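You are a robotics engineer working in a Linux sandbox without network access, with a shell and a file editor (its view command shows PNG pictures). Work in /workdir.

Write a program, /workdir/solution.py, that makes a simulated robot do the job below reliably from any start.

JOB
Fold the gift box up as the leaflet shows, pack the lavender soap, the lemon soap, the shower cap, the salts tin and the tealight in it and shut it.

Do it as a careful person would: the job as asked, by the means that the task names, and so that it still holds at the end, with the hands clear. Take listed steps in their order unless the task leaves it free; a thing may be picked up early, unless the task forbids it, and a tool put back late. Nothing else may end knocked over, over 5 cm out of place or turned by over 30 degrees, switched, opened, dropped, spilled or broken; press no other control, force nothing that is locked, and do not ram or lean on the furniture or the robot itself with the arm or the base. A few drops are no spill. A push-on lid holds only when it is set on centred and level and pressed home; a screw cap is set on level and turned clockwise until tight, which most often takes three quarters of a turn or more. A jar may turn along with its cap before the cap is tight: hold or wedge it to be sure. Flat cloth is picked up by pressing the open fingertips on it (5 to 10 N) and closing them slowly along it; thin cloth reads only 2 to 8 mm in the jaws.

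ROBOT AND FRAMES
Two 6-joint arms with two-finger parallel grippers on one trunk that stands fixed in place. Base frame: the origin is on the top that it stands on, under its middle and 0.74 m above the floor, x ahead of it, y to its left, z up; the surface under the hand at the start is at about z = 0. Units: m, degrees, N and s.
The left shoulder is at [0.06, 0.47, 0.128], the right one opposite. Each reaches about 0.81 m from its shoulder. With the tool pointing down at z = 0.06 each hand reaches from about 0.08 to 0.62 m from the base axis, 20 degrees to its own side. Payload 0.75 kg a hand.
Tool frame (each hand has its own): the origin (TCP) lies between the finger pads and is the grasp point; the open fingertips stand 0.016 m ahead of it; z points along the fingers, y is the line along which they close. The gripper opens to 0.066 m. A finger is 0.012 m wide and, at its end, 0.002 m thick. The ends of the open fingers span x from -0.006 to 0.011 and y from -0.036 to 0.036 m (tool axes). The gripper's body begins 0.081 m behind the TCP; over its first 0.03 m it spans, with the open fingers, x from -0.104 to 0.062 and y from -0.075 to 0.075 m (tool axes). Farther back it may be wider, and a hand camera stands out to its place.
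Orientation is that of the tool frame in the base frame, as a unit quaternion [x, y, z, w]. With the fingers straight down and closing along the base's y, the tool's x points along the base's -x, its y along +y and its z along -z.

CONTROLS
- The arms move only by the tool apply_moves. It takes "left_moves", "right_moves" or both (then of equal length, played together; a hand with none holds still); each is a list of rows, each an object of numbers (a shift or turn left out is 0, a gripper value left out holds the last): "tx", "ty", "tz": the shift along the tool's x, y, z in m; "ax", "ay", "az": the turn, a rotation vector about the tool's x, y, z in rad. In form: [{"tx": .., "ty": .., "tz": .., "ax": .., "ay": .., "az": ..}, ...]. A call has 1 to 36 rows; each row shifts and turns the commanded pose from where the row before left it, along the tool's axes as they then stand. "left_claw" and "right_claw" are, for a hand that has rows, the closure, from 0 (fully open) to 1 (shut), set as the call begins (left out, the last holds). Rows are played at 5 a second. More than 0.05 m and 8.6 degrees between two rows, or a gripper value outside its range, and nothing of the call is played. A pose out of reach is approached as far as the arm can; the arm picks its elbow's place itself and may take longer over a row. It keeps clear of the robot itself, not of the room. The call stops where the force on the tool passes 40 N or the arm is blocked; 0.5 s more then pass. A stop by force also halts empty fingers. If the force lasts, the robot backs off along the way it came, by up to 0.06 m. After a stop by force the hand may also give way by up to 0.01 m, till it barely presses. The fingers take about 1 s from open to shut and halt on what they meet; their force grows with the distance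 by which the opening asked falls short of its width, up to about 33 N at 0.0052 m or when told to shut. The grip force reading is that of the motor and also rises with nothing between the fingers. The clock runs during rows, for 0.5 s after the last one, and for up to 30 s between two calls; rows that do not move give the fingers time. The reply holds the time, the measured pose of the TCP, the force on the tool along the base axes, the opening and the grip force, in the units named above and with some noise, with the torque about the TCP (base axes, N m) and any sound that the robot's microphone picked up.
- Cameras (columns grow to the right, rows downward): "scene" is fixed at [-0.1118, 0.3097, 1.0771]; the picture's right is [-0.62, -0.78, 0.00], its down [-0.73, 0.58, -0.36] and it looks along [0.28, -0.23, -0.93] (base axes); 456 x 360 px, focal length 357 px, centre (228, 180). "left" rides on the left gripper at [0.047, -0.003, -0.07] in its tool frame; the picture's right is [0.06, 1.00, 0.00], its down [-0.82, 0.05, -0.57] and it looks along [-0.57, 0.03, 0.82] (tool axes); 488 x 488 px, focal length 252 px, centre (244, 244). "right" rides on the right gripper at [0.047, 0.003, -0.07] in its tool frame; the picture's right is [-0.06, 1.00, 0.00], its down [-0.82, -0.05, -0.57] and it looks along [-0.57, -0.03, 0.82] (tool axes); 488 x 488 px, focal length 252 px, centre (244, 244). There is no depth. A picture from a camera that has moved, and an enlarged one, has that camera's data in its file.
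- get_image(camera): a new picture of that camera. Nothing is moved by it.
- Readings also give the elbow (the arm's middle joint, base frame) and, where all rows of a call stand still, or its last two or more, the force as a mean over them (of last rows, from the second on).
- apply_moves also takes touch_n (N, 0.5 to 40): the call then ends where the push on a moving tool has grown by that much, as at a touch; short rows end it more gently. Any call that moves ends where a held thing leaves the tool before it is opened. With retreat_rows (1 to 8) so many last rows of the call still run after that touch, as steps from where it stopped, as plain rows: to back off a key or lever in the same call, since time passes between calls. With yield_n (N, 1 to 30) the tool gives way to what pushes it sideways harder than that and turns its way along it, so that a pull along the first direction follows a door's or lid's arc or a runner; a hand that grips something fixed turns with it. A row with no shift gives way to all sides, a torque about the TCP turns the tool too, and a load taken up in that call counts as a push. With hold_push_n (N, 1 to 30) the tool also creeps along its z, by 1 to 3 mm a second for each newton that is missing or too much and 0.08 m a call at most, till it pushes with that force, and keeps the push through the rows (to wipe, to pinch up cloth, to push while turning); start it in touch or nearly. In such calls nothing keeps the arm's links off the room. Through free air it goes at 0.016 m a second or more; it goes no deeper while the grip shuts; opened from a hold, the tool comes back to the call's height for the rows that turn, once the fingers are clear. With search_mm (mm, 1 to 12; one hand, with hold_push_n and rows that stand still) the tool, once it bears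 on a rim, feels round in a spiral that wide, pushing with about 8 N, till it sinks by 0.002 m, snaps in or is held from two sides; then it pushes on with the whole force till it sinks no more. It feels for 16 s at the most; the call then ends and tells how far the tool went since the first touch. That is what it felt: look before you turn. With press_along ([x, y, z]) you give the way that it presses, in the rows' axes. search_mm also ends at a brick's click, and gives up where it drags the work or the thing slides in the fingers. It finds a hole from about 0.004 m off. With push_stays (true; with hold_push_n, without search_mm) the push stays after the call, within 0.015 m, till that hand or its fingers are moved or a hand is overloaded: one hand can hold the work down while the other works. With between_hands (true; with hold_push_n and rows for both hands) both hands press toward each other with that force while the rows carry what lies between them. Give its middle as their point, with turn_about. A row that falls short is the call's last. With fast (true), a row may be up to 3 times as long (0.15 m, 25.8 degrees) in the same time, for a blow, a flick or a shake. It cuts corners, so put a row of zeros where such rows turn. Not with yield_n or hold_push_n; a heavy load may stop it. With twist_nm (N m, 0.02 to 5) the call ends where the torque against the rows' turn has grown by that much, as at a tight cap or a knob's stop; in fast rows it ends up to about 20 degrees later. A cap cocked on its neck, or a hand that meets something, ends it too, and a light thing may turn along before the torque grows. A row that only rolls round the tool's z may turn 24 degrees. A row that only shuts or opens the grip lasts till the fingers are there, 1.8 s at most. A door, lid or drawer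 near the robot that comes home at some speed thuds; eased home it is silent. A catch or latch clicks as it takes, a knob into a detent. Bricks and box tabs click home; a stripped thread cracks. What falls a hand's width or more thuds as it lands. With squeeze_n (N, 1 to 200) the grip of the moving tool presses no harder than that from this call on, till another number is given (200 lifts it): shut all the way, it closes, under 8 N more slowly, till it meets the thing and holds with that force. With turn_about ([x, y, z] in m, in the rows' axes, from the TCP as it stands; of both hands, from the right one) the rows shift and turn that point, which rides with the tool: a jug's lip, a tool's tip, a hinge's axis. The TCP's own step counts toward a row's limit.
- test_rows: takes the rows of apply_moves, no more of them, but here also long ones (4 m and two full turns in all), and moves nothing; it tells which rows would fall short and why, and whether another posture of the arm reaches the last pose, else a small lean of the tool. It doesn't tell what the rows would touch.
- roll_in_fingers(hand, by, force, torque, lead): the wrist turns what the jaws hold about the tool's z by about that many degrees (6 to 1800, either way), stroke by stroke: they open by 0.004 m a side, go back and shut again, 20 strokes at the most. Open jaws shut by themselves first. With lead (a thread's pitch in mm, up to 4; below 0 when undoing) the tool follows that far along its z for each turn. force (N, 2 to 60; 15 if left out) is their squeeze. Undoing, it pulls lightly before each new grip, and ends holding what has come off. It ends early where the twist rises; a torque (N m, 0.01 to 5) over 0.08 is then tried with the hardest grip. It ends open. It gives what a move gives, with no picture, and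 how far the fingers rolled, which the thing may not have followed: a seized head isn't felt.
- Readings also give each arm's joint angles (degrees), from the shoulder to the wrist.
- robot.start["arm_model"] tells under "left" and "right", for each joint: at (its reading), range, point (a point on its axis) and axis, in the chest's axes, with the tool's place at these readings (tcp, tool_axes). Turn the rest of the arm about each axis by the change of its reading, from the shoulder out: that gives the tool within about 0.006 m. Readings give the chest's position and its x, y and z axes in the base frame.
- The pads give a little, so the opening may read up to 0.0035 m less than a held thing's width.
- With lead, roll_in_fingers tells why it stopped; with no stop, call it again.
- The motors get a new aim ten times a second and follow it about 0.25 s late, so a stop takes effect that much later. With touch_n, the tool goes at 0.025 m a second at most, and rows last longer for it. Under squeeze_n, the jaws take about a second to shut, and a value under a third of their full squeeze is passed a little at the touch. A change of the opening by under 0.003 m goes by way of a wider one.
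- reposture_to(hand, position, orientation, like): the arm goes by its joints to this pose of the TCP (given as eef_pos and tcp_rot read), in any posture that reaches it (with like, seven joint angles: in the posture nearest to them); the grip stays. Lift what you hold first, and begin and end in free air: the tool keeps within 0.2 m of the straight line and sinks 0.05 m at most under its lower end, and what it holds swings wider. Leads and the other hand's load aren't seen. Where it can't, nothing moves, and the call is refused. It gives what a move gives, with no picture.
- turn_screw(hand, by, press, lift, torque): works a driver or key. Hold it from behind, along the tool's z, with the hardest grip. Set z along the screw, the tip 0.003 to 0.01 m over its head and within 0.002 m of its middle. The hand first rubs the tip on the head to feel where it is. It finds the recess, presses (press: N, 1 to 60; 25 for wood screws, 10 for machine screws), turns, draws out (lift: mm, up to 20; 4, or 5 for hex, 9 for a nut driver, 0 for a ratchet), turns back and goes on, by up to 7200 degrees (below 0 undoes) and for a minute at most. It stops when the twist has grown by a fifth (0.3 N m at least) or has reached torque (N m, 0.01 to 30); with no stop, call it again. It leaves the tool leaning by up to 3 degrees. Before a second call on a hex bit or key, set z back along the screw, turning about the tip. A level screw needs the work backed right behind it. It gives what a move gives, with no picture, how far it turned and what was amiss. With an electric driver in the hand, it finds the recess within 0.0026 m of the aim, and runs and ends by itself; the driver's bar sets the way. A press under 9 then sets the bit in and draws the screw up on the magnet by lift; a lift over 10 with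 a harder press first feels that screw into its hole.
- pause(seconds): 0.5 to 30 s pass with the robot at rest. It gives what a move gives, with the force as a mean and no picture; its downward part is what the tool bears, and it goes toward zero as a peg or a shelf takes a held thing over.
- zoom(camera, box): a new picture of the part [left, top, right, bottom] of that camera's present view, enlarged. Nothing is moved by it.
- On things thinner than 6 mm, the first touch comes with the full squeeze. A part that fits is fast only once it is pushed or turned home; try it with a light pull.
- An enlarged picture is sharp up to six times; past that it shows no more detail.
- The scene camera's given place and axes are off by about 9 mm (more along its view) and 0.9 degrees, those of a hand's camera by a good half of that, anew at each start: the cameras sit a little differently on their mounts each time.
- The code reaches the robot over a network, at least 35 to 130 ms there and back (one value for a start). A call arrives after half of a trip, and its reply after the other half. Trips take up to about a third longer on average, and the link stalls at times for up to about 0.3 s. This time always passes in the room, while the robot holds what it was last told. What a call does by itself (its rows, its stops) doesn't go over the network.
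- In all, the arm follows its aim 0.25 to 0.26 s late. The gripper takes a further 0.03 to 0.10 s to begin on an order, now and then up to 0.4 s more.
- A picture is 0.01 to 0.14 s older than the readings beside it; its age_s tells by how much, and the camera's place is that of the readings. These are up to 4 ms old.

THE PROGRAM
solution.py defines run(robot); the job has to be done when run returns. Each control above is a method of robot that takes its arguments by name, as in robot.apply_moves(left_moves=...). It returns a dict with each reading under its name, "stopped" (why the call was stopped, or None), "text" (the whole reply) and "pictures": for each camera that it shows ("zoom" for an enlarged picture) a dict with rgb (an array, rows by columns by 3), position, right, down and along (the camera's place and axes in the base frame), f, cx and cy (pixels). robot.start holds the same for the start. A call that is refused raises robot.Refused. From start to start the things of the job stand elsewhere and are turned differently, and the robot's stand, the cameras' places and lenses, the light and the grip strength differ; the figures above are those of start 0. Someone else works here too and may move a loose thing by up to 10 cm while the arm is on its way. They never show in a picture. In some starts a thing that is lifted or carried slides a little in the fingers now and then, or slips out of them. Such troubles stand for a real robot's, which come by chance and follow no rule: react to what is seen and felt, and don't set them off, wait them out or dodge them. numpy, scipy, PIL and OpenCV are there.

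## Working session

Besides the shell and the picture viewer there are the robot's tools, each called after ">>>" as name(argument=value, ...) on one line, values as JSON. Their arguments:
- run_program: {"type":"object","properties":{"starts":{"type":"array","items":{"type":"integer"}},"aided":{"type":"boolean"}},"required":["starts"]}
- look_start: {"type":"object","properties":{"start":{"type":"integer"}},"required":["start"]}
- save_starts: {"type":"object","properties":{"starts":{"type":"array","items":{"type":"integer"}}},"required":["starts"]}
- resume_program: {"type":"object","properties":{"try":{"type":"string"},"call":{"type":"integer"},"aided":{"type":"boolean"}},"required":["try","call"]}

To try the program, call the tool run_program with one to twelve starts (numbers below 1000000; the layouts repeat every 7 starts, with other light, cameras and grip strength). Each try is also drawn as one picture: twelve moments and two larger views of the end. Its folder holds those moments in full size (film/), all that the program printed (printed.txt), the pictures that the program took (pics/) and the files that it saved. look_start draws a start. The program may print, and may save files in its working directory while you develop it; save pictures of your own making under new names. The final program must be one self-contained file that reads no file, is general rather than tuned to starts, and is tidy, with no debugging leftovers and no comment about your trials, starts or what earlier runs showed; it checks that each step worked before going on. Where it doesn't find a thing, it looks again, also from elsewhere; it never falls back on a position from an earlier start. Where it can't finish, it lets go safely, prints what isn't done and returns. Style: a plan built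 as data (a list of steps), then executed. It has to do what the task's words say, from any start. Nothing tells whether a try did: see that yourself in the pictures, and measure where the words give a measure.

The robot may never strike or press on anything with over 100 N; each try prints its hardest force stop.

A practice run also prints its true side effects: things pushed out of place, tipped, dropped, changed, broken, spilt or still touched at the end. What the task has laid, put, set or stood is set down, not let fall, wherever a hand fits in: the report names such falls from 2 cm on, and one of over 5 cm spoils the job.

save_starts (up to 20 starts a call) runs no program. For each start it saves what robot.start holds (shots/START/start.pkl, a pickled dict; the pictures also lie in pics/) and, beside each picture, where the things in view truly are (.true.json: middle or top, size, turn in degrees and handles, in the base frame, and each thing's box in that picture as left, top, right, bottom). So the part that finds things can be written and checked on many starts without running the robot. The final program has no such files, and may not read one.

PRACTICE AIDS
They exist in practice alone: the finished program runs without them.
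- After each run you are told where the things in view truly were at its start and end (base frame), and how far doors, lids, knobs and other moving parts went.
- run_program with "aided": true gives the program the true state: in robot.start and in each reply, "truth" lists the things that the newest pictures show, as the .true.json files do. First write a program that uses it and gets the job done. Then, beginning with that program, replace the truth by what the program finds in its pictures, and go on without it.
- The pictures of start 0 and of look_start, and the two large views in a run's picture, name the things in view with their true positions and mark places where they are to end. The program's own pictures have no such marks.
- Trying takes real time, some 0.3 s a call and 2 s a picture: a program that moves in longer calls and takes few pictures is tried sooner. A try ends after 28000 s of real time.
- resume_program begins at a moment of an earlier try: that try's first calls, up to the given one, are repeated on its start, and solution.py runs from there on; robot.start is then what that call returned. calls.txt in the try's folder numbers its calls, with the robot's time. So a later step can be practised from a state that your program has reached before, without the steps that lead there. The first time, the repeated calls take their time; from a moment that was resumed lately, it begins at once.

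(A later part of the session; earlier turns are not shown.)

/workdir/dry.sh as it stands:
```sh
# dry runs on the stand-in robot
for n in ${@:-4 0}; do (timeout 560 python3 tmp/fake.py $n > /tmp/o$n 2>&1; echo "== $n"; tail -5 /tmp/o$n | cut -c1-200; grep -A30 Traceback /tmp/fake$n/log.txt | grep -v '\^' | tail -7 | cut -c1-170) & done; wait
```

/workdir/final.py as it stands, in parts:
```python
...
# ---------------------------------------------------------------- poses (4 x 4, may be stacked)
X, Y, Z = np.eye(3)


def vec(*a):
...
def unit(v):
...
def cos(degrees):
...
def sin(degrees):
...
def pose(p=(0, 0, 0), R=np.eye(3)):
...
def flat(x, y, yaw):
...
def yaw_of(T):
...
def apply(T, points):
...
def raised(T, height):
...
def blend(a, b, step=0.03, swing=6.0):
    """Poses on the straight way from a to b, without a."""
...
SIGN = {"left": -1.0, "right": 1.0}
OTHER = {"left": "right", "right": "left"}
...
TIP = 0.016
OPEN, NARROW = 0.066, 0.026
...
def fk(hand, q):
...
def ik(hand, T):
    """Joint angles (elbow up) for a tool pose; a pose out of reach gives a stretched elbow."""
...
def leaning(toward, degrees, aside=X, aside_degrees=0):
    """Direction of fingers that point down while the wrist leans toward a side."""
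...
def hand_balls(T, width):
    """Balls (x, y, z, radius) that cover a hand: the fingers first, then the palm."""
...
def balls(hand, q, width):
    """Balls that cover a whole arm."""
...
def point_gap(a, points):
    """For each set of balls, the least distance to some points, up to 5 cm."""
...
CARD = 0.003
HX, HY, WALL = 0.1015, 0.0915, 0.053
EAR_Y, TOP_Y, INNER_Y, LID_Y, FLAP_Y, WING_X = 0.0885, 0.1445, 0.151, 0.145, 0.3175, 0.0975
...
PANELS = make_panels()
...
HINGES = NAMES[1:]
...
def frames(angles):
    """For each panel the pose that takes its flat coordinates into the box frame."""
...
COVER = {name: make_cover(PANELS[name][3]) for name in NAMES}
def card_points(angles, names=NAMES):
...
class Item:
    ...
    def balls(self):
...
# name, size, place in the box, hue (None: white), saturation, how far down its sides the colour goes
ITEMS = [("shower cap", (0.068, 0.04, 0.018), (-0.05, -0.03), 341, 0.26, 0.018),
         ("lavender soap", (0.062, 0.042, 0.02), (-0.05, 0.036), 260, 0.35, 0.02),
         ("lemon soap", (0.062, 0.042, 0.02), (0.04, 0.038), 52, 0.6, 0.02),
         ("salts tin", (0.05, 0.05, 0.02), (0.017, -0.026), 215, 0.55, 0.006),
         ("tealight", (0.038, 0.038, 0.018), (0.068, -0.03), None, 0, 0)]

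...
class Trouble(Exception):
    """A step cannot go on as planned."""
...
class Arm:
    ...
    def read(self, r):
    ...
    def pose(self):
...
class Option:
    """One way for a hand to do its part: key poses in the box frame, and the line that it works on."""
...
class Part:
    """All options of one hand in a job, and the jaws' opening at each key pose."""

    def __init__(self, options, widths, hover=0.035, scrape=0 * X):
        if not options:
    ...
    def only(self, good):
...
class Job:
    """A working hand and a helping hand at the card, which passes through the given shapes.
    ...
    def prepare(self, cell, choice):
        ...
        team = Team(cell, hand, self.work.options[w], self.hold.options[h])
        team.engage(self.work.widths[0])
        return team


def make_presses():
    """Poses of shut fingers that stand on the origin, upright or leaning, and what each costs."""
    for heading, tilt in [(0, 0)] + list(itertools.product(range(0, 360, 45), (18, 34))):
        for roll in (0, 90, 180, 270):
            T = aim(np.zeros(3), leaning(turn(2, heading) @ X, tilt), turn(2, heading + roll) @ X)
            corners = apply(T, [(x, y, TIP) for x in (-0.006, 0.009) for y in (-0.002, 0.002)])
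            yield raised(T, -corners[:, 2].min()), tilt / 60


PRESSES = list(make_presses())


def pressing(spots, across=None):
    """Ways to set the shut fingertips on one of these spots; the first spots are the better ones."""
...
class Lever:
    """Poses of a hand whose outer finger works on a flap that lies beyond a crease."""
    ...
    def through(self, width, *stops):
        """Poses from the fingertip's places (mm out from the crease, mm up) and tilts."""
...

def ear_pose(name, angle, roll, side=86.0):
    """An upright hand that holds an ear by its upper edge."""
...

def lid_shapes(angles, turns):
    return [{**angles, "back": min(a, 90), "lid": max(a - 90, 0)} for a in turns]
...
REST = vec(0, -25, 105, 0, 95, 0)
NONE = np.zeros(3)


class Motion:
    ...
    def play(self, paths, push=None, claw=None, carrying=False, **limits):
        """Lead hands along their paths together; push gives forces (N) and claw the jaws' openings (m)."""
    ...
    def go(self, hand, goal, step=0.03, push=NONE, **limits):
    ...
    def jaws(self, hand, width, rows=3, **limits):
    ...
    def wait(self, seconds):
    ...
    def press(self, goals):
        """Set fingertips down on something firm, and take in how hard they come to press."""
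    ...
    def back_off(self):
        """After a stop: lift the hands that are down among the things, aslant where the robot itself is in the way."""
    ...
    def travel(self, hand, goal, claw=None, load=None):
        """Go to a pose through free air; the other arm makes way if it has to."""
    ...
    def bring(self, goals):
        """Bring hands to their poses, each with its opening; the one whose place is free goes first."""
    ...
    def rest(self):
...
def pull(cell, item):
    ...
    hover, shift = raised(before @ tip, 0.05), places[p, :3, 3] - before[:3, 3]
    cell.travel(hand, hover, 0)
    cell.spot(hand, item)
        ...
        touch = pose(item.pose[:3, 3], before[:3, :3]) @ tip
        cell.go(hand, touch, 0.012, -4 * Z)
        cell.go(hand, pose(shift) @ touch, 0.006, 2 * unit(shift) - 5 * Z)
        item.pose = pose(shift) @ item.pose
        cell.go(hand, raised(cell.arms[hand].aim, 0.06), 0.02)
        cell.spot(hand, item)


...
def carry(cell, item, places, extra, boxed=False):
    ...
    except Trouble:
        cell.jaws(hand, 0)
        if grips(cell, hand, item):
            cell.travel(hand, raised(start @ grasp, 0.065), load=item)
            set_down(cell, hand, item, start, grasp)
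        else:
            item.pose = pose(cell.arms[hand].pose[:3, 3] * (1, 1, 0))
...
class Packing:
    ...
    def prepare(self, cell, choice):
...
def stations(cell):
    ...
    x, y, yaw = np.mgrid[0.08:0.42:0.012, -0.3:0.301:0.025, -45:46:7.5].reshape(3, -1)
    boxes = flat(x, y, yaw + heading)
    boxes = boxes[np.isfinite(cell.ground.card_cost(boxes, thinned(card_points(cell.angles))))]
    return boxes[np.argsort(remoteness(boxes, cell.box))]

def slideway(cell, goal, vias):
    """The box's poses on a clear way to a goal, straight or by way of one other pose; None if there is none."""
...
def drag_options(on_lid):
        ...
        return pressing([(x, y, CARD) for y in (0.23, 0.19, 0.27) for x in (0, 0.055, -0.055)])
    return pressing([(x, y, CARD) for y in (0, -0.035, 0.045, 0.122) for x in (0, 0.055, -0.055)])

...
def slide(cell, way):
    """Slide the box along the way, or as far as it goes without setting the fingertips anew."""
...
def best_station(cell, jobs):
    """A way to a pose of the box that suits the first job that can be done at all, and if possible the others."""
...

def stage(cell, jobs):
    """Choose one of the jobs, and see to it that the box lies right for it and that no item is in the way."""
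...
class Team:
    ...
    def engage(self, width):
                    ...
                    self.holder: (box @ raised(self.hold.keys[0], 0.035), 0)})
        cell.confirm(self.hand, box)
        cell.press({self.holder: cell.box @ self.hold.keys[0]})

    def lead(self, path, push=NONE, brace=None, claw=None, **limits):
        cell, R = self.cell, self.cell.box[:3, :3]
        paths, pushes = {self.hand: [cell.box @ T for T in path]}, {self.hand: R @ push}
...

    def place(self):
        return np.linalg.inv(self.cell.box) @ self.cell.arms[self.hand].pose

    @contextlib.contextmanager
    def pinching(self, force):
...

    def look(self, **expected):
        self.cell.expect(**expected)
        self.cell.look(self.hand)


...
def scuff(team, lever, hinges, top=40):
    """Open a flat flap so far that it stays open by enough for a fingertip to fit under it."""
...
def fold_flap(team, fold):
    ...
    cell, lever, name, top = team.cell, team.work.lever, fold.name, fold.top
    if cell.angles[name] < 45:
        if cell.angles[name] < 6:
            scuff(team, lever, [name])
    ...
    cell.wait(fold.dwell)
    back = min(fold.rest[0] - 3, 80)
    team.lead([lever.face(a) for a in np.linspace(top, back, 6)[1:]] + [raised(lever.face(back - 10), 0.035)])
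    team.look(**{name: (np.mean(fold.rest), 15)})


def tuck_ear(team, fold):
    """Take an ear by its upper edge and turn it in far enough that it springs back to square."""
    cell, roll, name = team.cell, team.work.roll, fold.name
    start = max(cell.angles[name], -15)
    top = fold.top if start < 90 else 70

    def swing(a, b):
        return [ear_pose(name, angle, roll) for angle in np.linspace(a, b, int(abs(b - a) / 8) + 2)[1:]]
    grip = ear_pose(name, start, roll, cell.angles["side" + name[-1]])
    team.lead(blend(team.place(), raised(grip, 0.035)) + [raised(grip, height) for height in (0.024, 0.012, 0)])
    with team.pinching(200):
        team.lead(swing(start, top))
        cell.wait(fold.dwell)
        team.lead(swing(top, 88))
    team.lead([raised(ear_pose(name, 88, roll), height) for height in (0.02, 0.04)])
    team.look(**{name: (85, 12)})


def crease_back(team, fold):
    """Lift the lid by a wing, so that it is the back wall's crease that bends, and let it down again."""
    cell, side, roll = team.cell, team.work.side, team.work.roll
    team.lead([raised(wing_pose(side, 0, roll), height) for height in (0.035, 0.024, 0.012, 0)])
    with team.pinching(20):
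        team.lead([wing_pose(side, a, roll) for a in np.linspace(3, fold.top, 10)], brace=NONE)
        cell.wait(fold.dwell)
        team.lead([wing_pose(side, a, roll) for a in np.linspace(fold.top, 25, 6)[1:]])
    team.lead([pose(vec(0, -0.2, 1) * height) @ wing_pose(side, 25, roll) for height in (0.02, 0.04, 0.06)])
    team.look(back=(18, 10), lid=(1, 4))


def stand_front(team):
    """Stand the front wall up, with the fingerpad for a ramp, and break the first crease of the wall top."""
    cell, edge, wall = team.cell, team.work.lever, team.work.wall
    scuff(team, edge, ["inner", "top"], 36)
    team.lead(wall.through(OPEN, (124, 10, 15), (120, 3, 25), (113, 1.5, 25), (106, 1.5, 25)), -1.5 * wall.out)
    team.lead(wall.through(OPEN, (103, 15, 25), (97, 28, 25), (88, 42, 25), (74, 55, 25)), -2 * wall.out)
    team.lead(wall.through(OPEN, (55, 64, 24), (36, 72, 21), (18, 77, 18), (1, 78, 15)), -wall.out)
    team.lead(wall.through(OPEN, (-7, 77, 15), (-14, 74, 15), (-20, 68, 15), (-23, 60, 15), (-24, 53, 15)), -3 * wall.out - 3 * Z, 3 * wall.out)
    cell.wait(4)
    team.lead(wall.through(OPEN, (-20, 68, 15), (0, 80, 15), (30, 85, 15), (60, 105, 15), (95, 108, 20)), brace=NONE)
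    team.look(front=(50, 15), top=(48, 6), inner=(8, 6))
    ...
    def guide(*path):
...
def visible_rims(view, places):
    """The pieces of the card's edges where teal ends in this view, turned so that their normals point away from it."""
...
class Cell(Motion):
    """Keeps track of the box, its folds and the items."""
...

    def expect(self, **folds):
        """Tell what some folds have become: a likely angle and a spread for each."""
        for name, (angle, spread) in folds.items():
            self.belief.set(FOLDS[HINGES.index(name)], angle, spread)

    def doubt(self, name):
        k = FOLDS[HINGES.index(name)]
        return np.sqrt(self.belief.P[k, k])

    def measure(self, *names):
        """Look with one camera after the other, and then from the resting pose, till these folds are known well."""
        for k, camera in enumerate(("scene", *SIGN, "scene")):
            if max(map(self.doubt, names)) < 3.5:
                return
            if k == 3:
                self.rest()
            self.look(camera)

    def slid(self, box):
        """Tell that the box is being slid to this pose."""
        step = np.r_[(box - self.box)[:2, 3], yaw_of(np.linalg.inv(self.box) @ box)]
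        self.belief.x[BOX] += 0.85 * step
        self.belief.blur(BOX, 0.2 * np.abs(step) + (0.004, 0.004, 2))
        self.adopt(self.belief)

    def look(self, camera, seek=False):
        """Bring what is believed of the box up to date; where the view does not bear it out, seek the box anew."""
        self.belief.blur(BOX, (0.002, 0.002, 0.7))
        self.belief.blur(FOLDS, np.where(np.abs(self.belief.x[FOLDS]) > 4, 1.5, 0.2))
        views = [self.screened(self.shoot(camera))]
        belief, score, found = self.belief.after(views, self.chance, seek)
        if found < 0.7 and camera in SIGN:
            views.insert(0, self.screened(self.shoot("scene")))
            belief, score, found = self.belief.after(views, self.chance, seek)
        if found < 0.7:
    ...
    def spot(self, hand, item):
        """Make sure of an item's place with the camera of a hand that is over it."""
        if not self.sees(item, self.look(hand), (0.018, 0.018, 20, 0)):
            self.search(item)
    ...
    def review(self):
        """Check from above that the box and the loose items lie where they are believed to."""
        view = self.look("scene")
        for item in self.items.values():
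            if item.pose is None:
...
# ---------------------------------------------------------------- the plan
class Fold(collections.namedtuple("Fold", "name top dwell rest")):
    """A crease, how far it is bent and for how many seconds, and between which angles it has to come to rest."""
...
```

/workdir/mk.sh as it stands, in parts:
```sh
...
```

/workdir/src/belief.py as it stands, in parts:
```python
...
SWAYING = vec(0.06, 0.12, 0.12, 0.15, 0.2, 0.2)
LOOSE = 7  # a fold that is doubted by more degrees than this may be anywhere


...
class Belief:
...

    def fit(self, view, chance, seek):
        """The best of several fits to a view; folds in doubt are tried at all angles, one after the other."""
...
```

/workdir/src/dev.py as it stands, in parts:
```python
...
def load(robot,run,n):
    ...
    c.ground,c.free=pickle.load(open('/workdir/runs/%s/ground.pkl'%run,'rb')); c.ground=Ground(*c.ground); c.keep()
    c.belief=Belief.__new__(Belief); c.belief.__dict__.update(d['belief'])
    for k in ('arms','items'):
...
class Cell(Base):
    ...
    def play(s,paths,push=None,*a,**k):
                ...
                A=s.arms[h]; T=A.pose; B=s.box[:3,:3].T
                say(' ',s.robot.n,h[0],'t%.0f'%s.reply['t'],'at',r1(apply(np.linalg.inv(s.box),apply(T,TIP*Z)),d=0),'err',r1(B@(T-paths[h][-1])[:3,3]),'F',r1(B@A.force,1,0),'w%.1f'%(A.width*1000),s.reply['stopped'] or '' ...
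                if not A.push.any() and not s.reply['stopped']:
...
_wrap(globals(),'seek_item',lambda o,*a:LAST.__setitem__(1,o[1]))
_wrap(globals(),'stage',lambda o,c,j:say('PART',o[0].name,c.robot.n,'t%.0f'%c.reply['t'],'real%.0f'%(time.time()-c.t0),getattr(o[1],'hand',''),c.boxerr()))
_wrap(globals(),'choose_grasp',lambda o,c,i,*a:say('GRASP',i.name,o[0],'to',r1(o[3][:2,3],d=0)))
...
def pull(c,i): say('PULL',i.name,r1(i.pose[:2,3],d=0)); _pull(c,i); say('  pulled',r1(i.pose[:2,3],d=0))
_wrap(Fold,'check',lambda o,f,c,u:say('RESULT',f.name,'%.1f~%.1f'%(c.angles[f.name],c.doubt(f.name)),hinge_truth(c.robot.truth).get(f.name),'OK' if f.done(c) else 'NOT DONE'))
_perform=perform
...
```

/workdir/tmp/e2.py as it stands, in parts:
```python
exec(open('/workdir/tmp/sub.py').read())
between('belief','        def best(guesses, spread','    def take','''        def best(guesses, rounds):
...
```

```bash
cd /workdir; cat > tmp/e3.py <<'EOF'
exec(open('/workdir/tmp/sub.py').read())
sub('item','(-0.05, -0.03), 341','(-0.048, -0.03), 341'); sub('item','(0.017, -0.026)','(0.014, -0.02)'); sub('item','(0.068, -0.03), None','(0.063, -0.032), None')
# ---- jobs
sub('jobs','''        team.engage(self.work.widths[0])
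        return team
''','''        team.engage(self.work.widths[0])
        return team


class Series:
    """Jobs that follow one another while the box lies still; the first is the one to be done now."""

    def __init__(self, first, *later):
        self.first, self.later, self.prepare = first, later, first.prepare

    def solve(self, cell, boxes, slack=0.0):
        costs, choice = self.first.solve(cell, boxes, slack)
        for job in self.later:
            good = np.isfinite(costs)
            costs[good] += np.minimum(0.6 * job.solve(cell, boxes[good], slack)[0], 7)
        return costs, choice
''')
between('jobs','def ear_pose',None,'''EAR_JAWS, EAR_START = 0.036, 10


def ear_pose(name, angle, roll, side=86.0):
    """An upright hand astride an ear's upper edge; it turns only part of the way with an ear that points outward."""
    s, t = (-1 if name.endswith("-") else 1), (-1 if name.startswith("front") else 1)
    along, facing = (vec(-s * sin(a), t * cos(a), 0) for a in (angle, np.clip(EAR_START, angle, angle + 45)))
    root = vec(s * (HX + 0.037 * cos(side) / sin(side)), t * EAR_Y, 0.037)
    return aim(root + 0.046 * along, -Z, roll * np.cross(Z, facing), (0.002, 0, TIP))


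def ear_job(cell, fold):
    name, angles = fold.name, cell.angles
    turns = np.r_[angles[name], np.linspace(max(angles[name], EAR_START), fold.top, 6)]
    works = [Option([ear_pose(name, a, roll) for a in turns], roll=roll) for roll in (1, -1)]
    rows = (-0.06, 0, 0.06, 0.115) + (-0.115,) * int(angles["front"] < 3)
    spots = [(x, y, CARD) for y in rows for x in (-0.065, -0.02, 0.02, 0.065)]
    return Job(Part(works, [EAR_JAWS] * 2 + [0] * 5), pressing(spots), [{**angles, name: a} for a in turns])


def front_job(cell, stops, scrape):
    """Work on the front wall; each stop gives the jaws' opening, and the outer fingertip's place and tilt."""
    angles, works = cell.angles, []
    for x, roll in itertools.product((0, -0.022, 0.022), (1, -1)):
        edge, wall = Lever((x, -INNER_Y), -Y, 0.0515, roll), Lever((x, -HY), -Y, 0, roll)
        works.append(Option([wall.through(*stop)[0] for stop in stops], 5 * abs(x), wall.line, lever=edge, wall=wall))
    spots = [(x, y, CARD) for y in (0.03, 0.01, 0.055) for x in (0, -0.022, 0.022)]
    shapes = [angles] + [{**angles, "front": f, "top": t, "inner": 0} for f, t in ((55, 0), (90, 0), (90, 50), (90, 150))]
    return Job(Part(works, [width for width, _ in stops], scrape=scrape), pressing(spots, X), shapes)


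def stand_job(cell, fold):
    lying = cell.angles["front"] < 25
    stops = [(123, 0, 5), (113, 2, 25)] if lying else [(125, 90, 25), (100, 48, 25)]
    return front_job(cell, [(OPEN, stop) for stop in stops + [(55, 64, 24), (-24, 53, 15)]], lying * Y)


def roll_job(cell, fold):
    return front_job(cell, [(0.056, (115, 75, 32)), (0.056, (100, 40, 32)), (0.056, (2, 33, 32)), (0, (0, 8, -8)), (0, (0, 8, 8))], NONE)


def lid_shapes(cell, *pairs):
    return [{**cell.angles, "back": back, "lid": lid} for back, lid in pairs]


def wing_pose(way, back, lid):
    """A hand that holds a wing by its upper edge."""
    place = frames({"back": back, "lid": lid, "wing+": 90, "wing-": 90})["wing+" if way.side > 0 else "wing-"]
    point = apply(place, (way.side * (WING_X + 0.028), 0.208, CARD / 2))
    return aim(point, leaning(-Y, 0.45 * (back + lid)), way.roll * X, (0.002, 0, TIP))


def back_job(cell, fold):
    pairs = np.linspace((cell.angles["back"], cell.angles["lid"]), (fold.top, 0), 4)
    works = [Option([], side=side, roll=roll) for side in (1, -1) for roll in (1, -1)]
    works = [Option([wing_pose(way, *pair) for pair in pairs], side=way.side, roll=way.roll) for way in works]
    return Job(Part(works, [NARROW, 0, 0, NARROW]), pressing(ITEM_TOPS), lid_shapes(cell, *pairs))


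ITEM_TOPS = [vec(*slot, CARD + size[2]) for _, size, slot, *_ in ITEMS]
LINES, HOOK = (0, 0.035, -0.035), 0.0485
Poke = collections.namedtuple("Poke", "x tilt roll")


def poke(way, point, end):
    """Shut fingers that lean toward the box's front or back end (-1, 1), the leading corner of their tips on a point."""
    return aim(point, leaning(end * Y, way.tilt), -end * way.roll * X, (0.0085 if way.roll > 0 else -0.005, 0, TIP))


def on_lid(way, back, lid, radius):
    return apply(frames({"back": back, "lid": lid})["lid"], (way.x, LID_Y + radius, 0))


def lid_pose(way, back, lid):
    """Shut fingertips on the lid's outer face, near its end."""
    radius = FLAP_Y - LID_Y - np.interp(back + lid, (0, 40, 90, 135, 150), (0.01, 0.016, 0.03, 0.04, 0.05))
    return poke(way, on_lid(way, back, lid, radius), 1)


def hook_pose(way, back, lid):
    """An open hand with one fingertip on the lid, near its crease, and the other behind the back wall."""
    point = on_lid(way, back, lid, HOOK / sin(max(lid, 65)))
    return aim(point, leaning(Y, 40), way.roll * Y, (0.003, -way.roll * OPEN / 2, TIP))


def stop_pose(way, off=0.001):
    """Fingertips in front of the front wall, to keep the box from sliding."""
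    return poke(way, vec(way.x, -HY - CARD / 2 - off, 0.04), -1)


def flap_pose(way, lid, flap, off=0.0):
    """Fingertips on the outer face of the lid's flap."""
    return poke(way, apply(frames({"back": 90, "lid": lid, "flap": flap})["flap"], (way.x, FLAP_Y + 0.022, -off)), -1)


def press_pose(way, point):
    return poke(way, point + 0.0135 * vec(0, cos(way.tilt) / 2, sin(way.tilt)), -1)


def guards(cell):
    """Ways for the helping hand to stand in front of the box, clear of the lid as that swings over, and their costs."""
    lid = np.concatenate([card_points(shape, ["lid", "flap"]) for shape in lid_shapes(cell, *[(90, a) for a in range(20, 70, 5)])])
    ways = [Poke(*way) for way in itertools.product(LINES, (38, 45, 52), (1, -1))]
    return [(way, (way.roll < 0) + abs(way.tilt - 42) / 20) for way in ways if point_gap(hand_balls(stop_pose(way), 0), lid) > 0.003]


def raise_job(cell, fold):
    start, works = (max(cell.angles["back"], 12), cell.angles["lid"]), []
    pairs = [(50, 0), (80, 0), (90, 15), (90, 40), (90, fold.top), (42, 22)]
    for x, (tilt, roll) in itertools.product(LINES, ((30, 1), (38, 1), (38, -1))):
        way = Poke(x, tilt, roll)
        keys = [pose(shift) @ lid_pose(way, *start) for shift in ((0, 0.048, 0.02), (0, 0.04, -0.018))]
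        works.append(Option(keys + [lid_pose(way, *pair) for pair in pairs], 5 * abs(x) + 0.1 * (1 - roll), x, way=way))
    holds = [Option([press_pose(way, top), raised(stop_pose(way, 0.012), 0.035), stop_pose(way)], cost, way.x, way=way)
             for way, cost in guards(cell) for top in ITEM_TOPS]
    return Job(Part(works, [0] * 8), Part(holds, [0] * 3), lid_shapes(cell, start, *pairs[:3]),
               ((slice(6), slice(2)), (slice(5, 9), slice(2, 4))))


def tuck_job(cell, fold):
    start = (cell.angles["back"], cell.angles["lid"]) if cell.angles["back"] > 40 else (55, 35)
    pairs = [start, (90, 65), (90, 90)]
    works = [Option([pose(0.03 * Y) @ hook_pose(way, *start)] + [hook_pose(way, *pair) for pair in pairs], 5 * abs(way.x), way.x, way=way)
             for way in (Poke(x, 40, roll) for x in LINES for roll in (1, -1))]
    holds = [Option([stop_pose(way, 0.012), flap_pose(way, 65, 60, 0.025), flap_pose(way, 80, 112), press_pose(way, on_lid(way, 90, 90, 0.15))],
                    cost, way.x, way=way) for way, cost in guards(cell)]
    return Job(Part(works, [OPEN] * 4), Part(holds, [0] * 4), lid_shapes(cell, *pairs[:2]), ((slice(None), slice(None)),))
''')
sub('motion','NONE = np.zeros(3)\n',''); sub('kin','X, Y, Z = np.eye(3)\n','X, Y, Z = np.eye(3)\nNONE = np.zeros(3)\n'); sub('jobs','scrape=0 * X','scrape=NONE')
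sub('jobs','''    works = [Option([], side=side, roll=roll) for side in (1, -1) for roll in (1, -1)]
    works = [Option([wing_pose(way, *pair) for pair in pairs], side=way.side, roll=way.roll) for way in works]
''','''    ways = [Way(side * WING_X, 0, roll) for side in (1, -1) for roll in (1, -1)]
    works = [Option([wing_pose(way, *pair) for pair in pairs], way=way) for way in ways]
''')
sub('jobs','''["wing+" if way.side > 0 else "wing-"]
    point = apply(place, (way.side * (WING_X + 0.028), 0.208, CARD / 2))''','''["wing+" if way.x > 0 else "wing-"]
    point = apply(place, (way.x + 0.028 * np.sign(way.x), 0.208, CARD / 2))''')
sub('jobs','''ITEM_TOPS = [vec(*slot, CARD + size[2]) for _, size, slot, *_ in ITEMS]
LINES, HOOK = (0, 0.035, -0.035), 0.0485
Poke = collections.namedtuple("Poke", "x tilt roll")


''','')
sub('jobs','def lid_shapes(','''ITEM_TOPS = [vec(*slot, CARD + size[2]) for _, size, slot, *_ in ITEMS]
LINES, HOOK = (0, 0.035, -0.035), 0.0485
Way = collections.namedtuple("Way", "x tilt roll")


def lid_shapes(''')
sub('jobs','Poke(','Way(',0)
# ---- ops
sub('ops','''        cell.confirm(self.hand, box)
        cell.press({self.holder: cell.box @ self.hold.keys[0]})
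''','''        cell.confirm(self.hand, box)

    def pin(self):
        self.cell.press({self.holder: self.cell.box @ self.hold.keys[0]})
''')
sub('ops','''    def place(self):
        return np.linalg.inv(self.cell.box) @ self.cell.arms[self.hand].pose
''','''    def guide(self, path, push=NONE, work=None):
        """Lead the helping hand, and with it the working one if that has a path too."""
        paths = {hand: [self.cell.box @ T for T in way] for hand, way in ((self.holder, path), (self.hand, work)) if way}
        self.cell.play(paths, {self.holder: self.cell.box[:3, :3] @ push})

    def place(self):
        return np.linalg.inv(self.cell.box) @ self.cell.arms[self.hand].pose

    def insist(self, goal, push=NONE):
        """Hold a pose against the card's resistance: what the soft arm falls short is added to its aim."""
        more = NONE
        for _ in range(2):
            short = (goal - self.place())[:3, 3]
            if np.linalg.norm(short) > 0.0025:
                more = unit(more + short) * min(np.linalg.norm(more + short), 0.012)
                self.lead([pose(more) @ goal] * 2, push)
''')
sub('ops','''    def look(self, **expected):
        self.cell.expect(**expected)
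        self.cell.look(self.hand)
''','''    def look(self, hand=None, **expected):
        self.cell.expect(**expected)
        self.cell.look(hand or self.hand)


def steps(step, *stops):
    """Values on the way through some stops, without the first, at most a step apart."""
    return [value for a, b in zip(stops, stops[1:])
            for value in np.linspace(a, b, int(np.abs(np.subtract(b, a)).sum() / step) + 2)[1:]]
''')
sub('ops','''    if cell.angles[name] < 45:
        if cell''','''    team.pin()
    if cell.angles[name] < 45:
        if cell''')
sub('ops','min(fold.rest[0] - 3, 80)','min(fold.rest[name][0] - 3, 80)')
sub('ops','''    team.look(**{name: (np.mean(fold.rest), 15)})''','''    team.look(**{name: (np.mean(fold.rest[name]), 15)}, **{ear: (-20, 15) for ear in HINGES if PANELS[ear][0] == name})''')
between('ops','def tuck_ear',None,'''def tuck_ear(team, fold):
    """Take an ear by its upper edge and turn it in far enough that it springs back to square."""
    cell, roll, name = team.cell, team.work.roll, fold.name
    start, side = cell.angles[name], cell.angles["side" + name[-1]]
    grip, taken, top = ear_pose(name, start, roll, side), max(start, EAR_START), fold.top if start < 90 else 70
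    team.pin()
    team.lead(blend(team.place(), raised(grip, 0.035)) + [raised(grip, height) for height in (0.024, 0.012, 0)]
              + [ear_pose(name, a, roll, side) for a in steps(10, start, taken)])
    with team.pinching(200):
        if cell.arms[team.hand].width < 0.001:
            raise Trouble("the ear is not in the fingers")
        team.lead([ear_pose(name, a, roll) for a in steps(8, taken, top)])
        cell.wait(fold.dwell)
        team.lead([ear_pose(name, a, roll) for a in steps(8, top, 88)])
    team.lead([raised(ear_pose(name, 88, roll), height) for height in (0.02, 0.04)])
    team.look(**{name: (87, 12)})


def stand_front(team, fold):
    """Stand the front wall up, with the fingerpad for a ramp, and break the first crease of the wall top."""
    cell, edge, wall = team.cell, team.work.lever, team.work.wall
    team.pin()
    if cell.angles["front"] < 25:
        scuff(team, edge, ["inner", "top"], 36)
        team.lead(wall.through(OPEN, (124, 10, 15), (120, 3, 25), (113, 1.5, 25), (106, 1.5, 25)), -1.5 * wall.out)
        team.lead(wall.through(OPEN, (103, 15, 25), (97, 28, 25), (88, 42, 25), (74, 55, 25)), -2 * wall.out)
    else:
        team.lead(wall.through(OPEN, (125, 90, 25), (118, 65, 25), (100, 48, 25), (86, 48, 25), (74, 55, 25)))
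    team.lead(wall.through(OPEN, (55, 64, 24), (36, 72, 21), (18, 77, 18), (1, 78, 15)), -wall.out)
    path, push = wall.through(OPEN, (-7, 77, 15), (-14, 74, 15), (-20, 68, 15), (-23, 60, 15), (-24, 53, 15)), -3 * wall.out - 2 * Z
    team.lead(path, push, 3 * wall.out)
    team.insist(path[-1], push)
    cell.wait(fold.dwell)
    team.lead(wall.through(OPEN, (-20, 68, 15), (0, 80, 15), (30, 85, 15), (60, 105, 15), (95, 108, 20)), brace=NONE)
    team.look(front=(50, 15), top=(48, 6), inner=(8, 8))


def roll_front(team, fold):
    """With one finger outside the front wall, lead the inner wall over with the other, and pinch its tabs home."""
    cell, wall = team.cell, team.work.wall
    team.pin()
    team.lead(wall.through(0.056, (115, 75, 32), (112, 50, 32), (100, 40, 32)))
    team.lead(wall.through(0.056, (85, 39, 32), (70, 38, 32), (56, 37, 32), (43, 35, 32)), brace=NONE)
    team.lead(wall.through(0.056, (32, 34, 32), (21, 33, 32), (11, 33, 32), (2, 33, 32)))
    team.lead(wall.through(0.046, (2, 37, 28), (2, 40, 25)), claw=0.046)
    team.lead(wall.through(0.04, (2, 41, 20), (2, 41, 12), (2, 41, 5)), claw=0.04)
    team.lead(wall.through(0.035, (2, 34, 0)), claw=0.035)
    team.lead(wall.through(0.03, (2, 26, 0), (2, 18, 0), (2, 8, 0)), claw=0.03)
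    team.lead(wall.through(0.018, (2, 8, 0)), claw=0.018)
    clicks = cell.clicks
    team.lead(wall.through(0, *[(-2, 8, 0)] * 4), claw=0, squeeze_n=200)
    for _ in range(6):
        if cell.clicks >= clicks + 2:
            break
        team.lead(wall.through(0, *[(-2, 8, tilt) for tilt in (4, 8, 4, 0, -4, -8, -4, 0) * 2]))
    team.lead(wall.through(0, *[(-2, 9, 0)] * 3), claw=NARROW)
    team.lead(wall.through(0, (-2, 30, 0), (-2, 55, 0), (-2, 80, 0)))
    if cell.clicks > clicks:
        team.look(front=(89, 3), top=(81, 3), inner=(99, 3))
    else:
        team.look(front=(60, 18), top=(48, 6), inner=(70, 25))


def crease_back(team, fold):
    """Lift the lid by a wing, so that it is the back wall's crease that bends, and let it down again."""
    cell, way = team.cell, team.work.way
    start = cell.angles["back"], cell.angles["lid"]
    team.pin()
    team.lead([raised(wing_pose(way, *start), height) for height in (0.035, 0.024, 0.012, 0)])
    with team.pinching(20):
        team.lead([wing_pose(way, *pair) for pair in steps(6.5, start, (fold.top, 0))], brace=NONE)
        cell.wait(fold.dwell)
        team.lead([wing_pose(way, back, 0) for back in steps(7, fold.top, 25)])
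    team.lead([pose(vec(0, -0.2, 1) * height) @ wing_pose(way, 25, 0) for height in (0.02, 0.04, 0.06)])
    team.look(back=(20, 10), lid=(start[1] / 2, 3 + abs(start[1])))


def raise_lid(team, fold):
    """Swing back wall and lid over to set their creases; the other hand holds the box down, then keeps it from sliding."""
    cell, way, guard = team.cell, team.work.way, team.hold.way
    start, lid = (cell.angles["back"], cell.angles["lid"]), np.clip(cell.angles["lid"], 0, 15)

    def swing(*pairs):
        return [lid_pose(way, *pair) for pair in steps(7, *pairs)]
    approach = (0.048, 0.02), (0.044, 0), (0.04, -0.018), (0.02, -0.018), (0.004, -0.016), (0, -0.008), (0, 0)
    team.pin()
    team.lead([pose((0, *shift)) @ lid_pose(way, *start) for shift in approach], brace=NONE)
    team.lead(swing(start, (90, lid), (90, 15)))
    team.guide([pose((0, -0.025, 0.055)) @ team.hold.keys[0], raised(stop_pose(guard, 0.012), 0.035)])
    team.look(team.holder, back=(85, 10), lid=(20, 10))
    if cell.angles["back"] < 65:
        raise Trouble("the back wall has not come up")
    team.guide([raised(stop_pose(guard, 0.012), 0.018), stop_pose(guard, 0.012), stop_pose(guard)])
    team.lead(swing((90, 15), (90, fold.top)))
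    cell.wait(fold.dwell)
    team.lead(swing((90, fold.top), (42, 22)) + [pose((0, 0.02, 0.01)) @ lid_pose(way, 42, 22)])
    team.guide([stop_pose(guard, 0.012), raised(stop_pose(guard, 0.012), 0.035)])
    team.look(team.holder, back=(55, 10), lid=(35, 10))


def tuck_lid(team, fold):
    """One hand brings the lid down and backs the box, while the other bends the flap in past the front wall."""
    cell, way, guard = team.cell, team.work.way, team.hold.way
    start = cell.angles["back"], cell.angles["lid"]
    team.guide([raised(stop_pose(guard, 0.012), 0.018), stop_pose(guard, 0.012), stop_pose(guard)])
    team.lead([pose(shift * Y) @ hook_pose(way, *start) for shift in (0.03, 0.015, 0)]
              + [hook_pose(way, *pair) for pair in steps(9, start, (90, 65))])
    team.insist(hook_pose(way, 90, 65))
    team.guide([stop_pose(guard, 0.035), raised(stop_pose(guard, 0.045), 0.045), raised(stop_pose(guard, 0.04), 0.1)])
    team.look(team.holder, back=(89, 3), lid=(65, 6))
    lid, flap = cell.angles["lid"], cell.angles["flap"]

    def following(*pairs):
        team.guide([flap_pose(guard, *pair) for pair in pairs], 2 * Y, [hook_pose(way, 90, a + 65 - lid) for a, _ in pairs])
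    team.guide([flap_pose(guard, lid, flap, off) for off in (0.02, 0.01, 0.004, 0)])
    following(*steps(8, (lid, flap), (lid + 2, fold.top)))
    following(*steps(3, (lid + 2, fold.top), (80, fold.top)))
    home = press_pose(guard, on_lid(guard, 90, 90, 0.15))
    team.guide([pose((0, -0.012, 0.01)) @ flap_pose(guard, 80, fold.top), pose((0, -0.035, 0.05)) @ home, raised(home, 0.05)])
    team.guide([raised(home, height) for height in (0.035, 0.025, 0.015, 0.007, 0)], -4 * Z, [hook_pose(way, 90, a) for a in (80, 82, 84, 86, 87)])
    team.lead([pose(vec(0, 0.6, 1) * height) @ hook_pose(way, 90, 87) for height in (0.01, 0.03, 0.06)])
    cell.wait(fold.dwell)
    team.guide([pose(vec(0, -0.8, 1) * height) @ home for height in (0.004, 0.02, 0.05, 0.09)])
    team.look(team.holder, back=(88, 10), lid=(88, 10), flap=(87, 3))
''')
# ---- stage
sub('stage','cell.travel(hand, hover, 0)','cell.travel(hand, hover, 0.045)')
sub('stage','''        cell.go(hand, touch, 0.012, -4 * Z)
        cell.go(hand, pose(shift) @ touch, 0.006, 2 * unit(shift) - 5 * Z)
''','''        cell.jaws(hand, 0)
        cell.press({hand: touch})
        touch = raised(touch, (cell.arms[hand].pose - touch)[2, 3])
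        cell.go(hand, pose(shift) @ touch, 0.006, 2 * unit(shift) - 6 * Z)
''')
sub('stage','''        cell.go(hand, raised(cell.arms[hand].aim, 0.06), 0.02)
        cell.spot''','''        cell.go(hand, raised(cell.arms[hand].aim, 0.06), 0.02)
        cell.jaws(hand, 0.045)
        cell.spot''')
sub('stage','''    boxes = flat(x, y, yaw + heading)
''','''    boxes = flat(x, y, yaw + heading) if cell.angles["back"] < 40 else flat(x, y, yaw_of(cell.box))[yaw == 0]
''')
sub('stage','for y in (0, -0.035, 0.045, 0.122)','for y in (0, -0.035, 0.045, 0.122, -0.06)')
between('stage','def stage(',None,'''def stage(cell, step):
    """Choose a part of a step, and see to it that the box lies right for it and that no item is in the way."""
    for slides in range(7):
        jobs = step.order(cell, step.parts)
        solved = {part: job.solve(cell, cell.box[None], 0.004 if slides else 0.001) for part, job in jobs.items()}
        if not solved:
            raise Trouble("it seems done already")
        part = min(solved, key=lambda part: solved[part][0][0])
        (cost,), (choice,) = solved[part]
        if cost < 3 + 2 * slides:
            return part, jobs[part].prepare(cell, choice)
        slide(cell, best_station(cell, jobs))
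    raise Trouble("the box does not come to lie right")
''')
# ---- belief, cell
sub('belief','    def fit(self, view','''    def promise(self, view, fold):
        """How well a fold would be known from a view, if all is as it is believed to be."""
        self.aim(view, self.x)
        J = self.edges(view, self.x, visible_rims(view, self.places(self.x)))[2][:, np.r_[BOX, fold]]
        return 1 / np.linalg.inv(0.1 * J.T @ J + np.diag(vec(0.003, 0.003, 1, 20) ** -2))[-1, -1]

    def fit(self, view''')
between('cell','    def expect','    def slid','''    def expect(self, **folds):
        """Tell what some folds have become: a likely angle and a spread for each."""
        for name, (angle, spread) in folds.items():
            self.belief.set(FOLD[name], angle, spread)
        self.adopt(self.belief)

    def doubt(self, *names):
        return max(self.belief.doubt[FOLD[name]] for name in names)

    def peek(self, name):
        """Look at a fold from the most telling of some handy places."""
        middle = apply(frames(self.angles)[name], COVER[name].mean(0))
        part = Part([Option([pose(middle) @ T @ pose(-0.15 * Z)]) for T, _ in PRESSES], [OPEN], 0)
        part = part.only(point_gap(part.balls[:, 1], card_points(self.angles)) > 0.02)
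        places = [(hand, self.box @ T) for hand in SIGN for T in part.keys[part.costs(self, hand, self.box[None])[0] < 2, 1]]
        views = {hand: self.belief.view(hand, self.robot.start["pictures"][hand]) for hand in SIGN}

        def promise(k):
            views[places[k][0]].q = ik(*places[k]) - self.arms[places[k][0]].offset
            return self.belief.promise(views[places[k][0]], FOLD[name])
        for k in sorted(self.chance.permutation(len(places))[:14], key=promise, reverse=True)[:3]:
            hand, place = places[k]
            with contextlib.suppress(Trouble):
                self.bring({OTHER[hand]: (fk(OTHER[hand], REST), None), hand: (place, OPEN)})
                self.look(hand)
                return

    def measure(self, *names):
        """Look from one place after the other till these folds are known well."""
        for _ in range(3):
            if self.doubt(*names) > SURE:
                self.peek(max(names, key=self.doubt))

''')
sub('cell','''        self.belief.blur(FOLDS, np.where(np.abs(self.belief.x[FOLDS]) > 4, 1.5, 0.2))
''','')
sub('cell','''        if not self.sees(item, self.look(hand), (0.018, 0.018, 20, 0)):''','''        view = self.screened(self.shoot(hand))
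        self.belief.blur(BOX, (0.002, 0.002, 0.7))
        self.adopt(self.belief.after([view], self.chance)[0])
        if not self.sees(item, self.screened(view), (0.018, 0.018, 20, 0)):''')
sub('cell','''        view = self.look("scene")
        for item''','''        self.belief.loosen(FOLDS, np.where(np.abs(self.belief.x[FOLDS]) > 4, 3, 1))
        view = self.look("scene")
        for item''')
sub('belief','LOOSE = 7  # a fold that is doubted by more degrees than this may be anywhere\n','FOLD = dict(zip(HINGES, FOLDS))\nSURE, LOOSE = 3.8, 7  # degrees of doubt under which a fold is known, and over which it may be anywhere\n')
between('plan','class Fold',None,'''class Fold:
    """Work on a crease: how far it is bent and for how many seconds, and where folds (or their sums) must come to rest."""

    def __init__(self, name, job, action, top, dwell, rest):
        self.name, self.job, self.action, self.top, self.dwell, self.rest = name, job, action, top, dwell, rest
        self.hinges = ",".join(rest).split(",")

    def done(self, cell):
        return cell.doubt(self.name) < SURE and all(
            low < sum(cell.angles[name] for name in names.split(",")) < high for names, (low, high) in self.rest.items())

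    def check(self, cell, upset):
        """Measure the outcome; a bad one, or one after a mishap, is measured afresh."""
        if upset or not self.done(cell):
            cell.expect(**{name: (cell.angles[name], 6 if name == "top" else 12) for name in self.hinges})
        cell.measure(self.name)


class Load:
    """An item that has to lie in the box."""

    def __init__(self, name):
        self.name, self.job, self.action = name, Packing, pack

    def done(self, cell):
        return cell.items[self.name].pose is not None and cell.holds(cell.items[self.name])

    def check(self, cell, upset):
        """An item is looked at as it is set down."""


def any_order(cell, parts):
    return {part: part.job(cell, part) for part in parts if not part.done(cell)}


def in_turn(cell, parts):
    """Only the part that follows the last one done."""
    left = list(itertools.takewhile(lambda part: not part.done(cell), parts[::-1]))[::-1]
    return {part: Series(*[later.job(cell, later) for later in left]) for part in left[:1]}


def each(names, job, action, top, dwell, rest):
    return [Fold(name, job, action, top, dwell, {name: rest}) for name in names]


Step = collections.namedtuple("Step", "title order parts")
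PLAN = [
    Step("fold both sides up", any_order, each(["side+", "side-"], flap_job, fold_flap, 157, 11, (81, 99))),
    Step("turn the four ears in", any_order,
         each(["front ear+", "front ear-"], ear_job, tuck_ear, 152, 3, (70, 98))
         + each(["back ear+", "back ear-"], ear_job, tuck_ear, 165, 6, (70, 102))),
    Step("stand the front wall up and roll it over", in_turn, [
        Fold("front", stand_job, stand_front, None, 4, {"front": (35, 110), "top,inner": (44, 220)}),
        Fold("front", roll_job, roll_front, None, 0, {"front": (82, 100), "top,inner": (160, 200)})]),
    Step("fold the lid's wings and flap up", any_order,
         each(["wing+", "wing-"], flap_job, fold_flap, 160, 7, (86, 110)) + each(["flap"], flap_job, fold_flap, 115, 4, (55, 85))),
    Step("pack the five items", any_order, [Load(row[0]) for row in ITEMS]),
    Step("raise the back wall and shut the lid", in_turn, [
        Fold("back", back_job, crease_back, 60, 3, {"back": (12, 100), "lid": (-20, 100)}),
        Fold("lid", raise_job, raise_lid, 60, 4, {"back": (40, 100), "lid": (22, 100)}),
        Fold("lid", tuck_job, tuck_lid, 112, 8, {"back": (80, 100), "lid": (85, 100)})]),
]
RETRIES = 8


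def finished(cell, step):
    return all(part.done(cell) for part in (step.parts if step.order is any_order else step.parts[-1:]))


def perform(cell, step):
    """Do the parts of a step, till each is seen to be done."""
    for _ in range(len(step.parts) + RETRIES):
        part, upset = None, False
        try:
            cell.review()
            part, hands = stage(cell, step)
            part.action(hands, part)
        except Trouble as trouble:
            print("%s: %s" % (step.title, trouble))
            upset = True
            cell.back_off()
        if part:
            part.check(cell, upset)
        if finished(cell, step):
            cell.caution = 0.0
            return
    raise Trouble("it did not work in %d more tries" % RETRIES)


def run(robot):
    cell, left = Cell(robot), list(PLAN)
    try:
        cell.survey()
        while left:
            perform(cell, left[0])
            left.pop(0)
        print("The box is folded, packed and shut.")
    except (Trouble, robot.Refused) as trouble:
        print("Stopped (%s). Not done: %s." % (trouble, "; ".join(step.title for step in left)))
    with contextlib.suppress(Trouble, robot.Refused):
        cell.back_off()
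        cell.rest()
''')
sub('dev',"c.belief.__dict__.update(d['belief'])","c.belief.former=np.zeros(59); c.belief.__dict__.update(d['belief'])")
sub('dev',"say('PART',o[0].name,","say('PART',o[0].name,o[0].action.__name__,")
sub('dev',"'REACH'*('out of reach' in s.reply['text'])","s.reply['text'][s.reply['text'].find('out of reach')-40:][:200] if 'out of reach' in s.reply['text'] else ''")
sub('dev',"    def slid(s","    def peek(s,name): say('PEEK',name); Base.peek(s,name)\n    def slid(s")
sub('dev',"hinge_truth(c.robot.truth).get(f.name),","hinge_truth(c.robot.truth).get(f.name),*['%s=%.0f(%s)'%(k,c.angles[k],hinge_truth(c.robot.truth).get(k)) for k in f.hinges if k!=f.name],")
EOF
python3 tmp/e3.py; sed -i 's/if k.get(.squeeze_n.)==16 else .0658\*(1-k\[h+._claw.\])/if k.get("squeeze_n")==16 else max(.002,.0658*(1-k[h+"_claw"]))/' tmp/fake.py; sh mk.sh </dev/null; sh dry.sh 4 0
```

```text
== 4
The box is folded, packed and shut.
ok sim 878 cpu 39.5
== 0
The box is folded, packed and shut.
ok sim 1055 cpu 100.9
```

```bash
cd /workdir; sh dry.sh 1 2; sh dry.sh 3 5; sh dry.sh 6; for n in 0 1 2 3 4 5 6; do echo $n $(grep -e PART -e SLIDE /tmp/fake$n/log.txt | cut -d' ' -f1-3 | sed 's/PART //;s/SLIDE to.*/S/;s/fold_flap//;s/tuck_ear//;s/ ear/E/'); done
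```

```text
== 1
The box is folded, packed and shut.
ok sim 930 cpu 56.4
== 2
The box is folded, packed and shut.
ok sim 1011 cpu 87.3
== 3
The box is folded, packed and shut.
ok sim 909 cpu 54.9
== 5
The box is folded, packed and shut.
ok sim 990 cpu 71.9
== 6
The box is folded, packed and shut.
ok sim 873 cpu 33.4
0 side- S side+ frontE- backE- S frontE+ S S backE+ front stand_front front roll_front wing- S wing+ flap shower cap lavender soap salts tin tealight pack lemon soap S S back crease_back lid raise_lid lid tuck_lid
1 side+ S side- backE+ frontE- S frontE+ backE- front stand_front front roll_front flap wing- S wing+ lavender soap S shower cap lemon soap salts tin S tealight pack back crease_back lid raise_lid lid tuck_lid
2 S S side+ side- frontE- backE- S frontE+ S backE+ front stand_front front roll_front wing- wing+ flap shower cap lavender soap lemon soap salts tin tealight pack S S S back crease_back lid raise_lid lid tuck_lid
3 side+ side- frontE- backE- backE+ frontE+ S front stand_front front roll_front flap wing- S wing+ lavender soap salts tin S lemon soap S shower cap tealight pack back crease_back S lid raise_lid lid tuck_lid
4 side+ side- frontE+ backE+ frontE- S backE- front stand_front front roll_front flap wing+ wing- S shower cap lavender soap lemon soap S salts tin S tealight pack back crease_back lid raise_lid lid tuck_lid
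5 side- S side+ frontE- backE- S frontE+ S backE+ front stand_front front roll_front wing- wing+ S flap shower cap lavender soap lemon soap salts tin tealight pack S back crease_back lid raise_lid lid tuck_lid
6 side+ side- frontE+ backE+ S frontE- backE- front stand_front front roll_front flap wing+ wing- lavender soap S shower cap lemon soap S salts tin tealight pack back crease_back lid raise_lid lid tuck_lid
```

```bash
cd /workdir; python3 - <<'EOF'
exec(open('/workdir/tmp/sub.py').read())
sub('stage','''        solved = {part: job.solve(cell, cell.box[None], 0.004 if slides else 0.001) for part, job in jobs.items()}
''','''        patience = slides + 3 * (step.order is in_turn and step.parts[0] not in jobs)
        solved = {part: job.solve(cell, cell.box[None], 0.004 if patience else 0.001) for part, job in jobs.items()}
''')
sub('stage','cost < 3 + 2 * slides','cost < 3 + 2 * patience')
EOF
sh mk.sh </dev/null; sh dry.sh 3 4
```

```text
== 4
The box is folded, packed and shut.
ok sim 878 cpu 33.5
== 3
The box is folded, packed and shut.
ok sim 890 cpu 34.4
```

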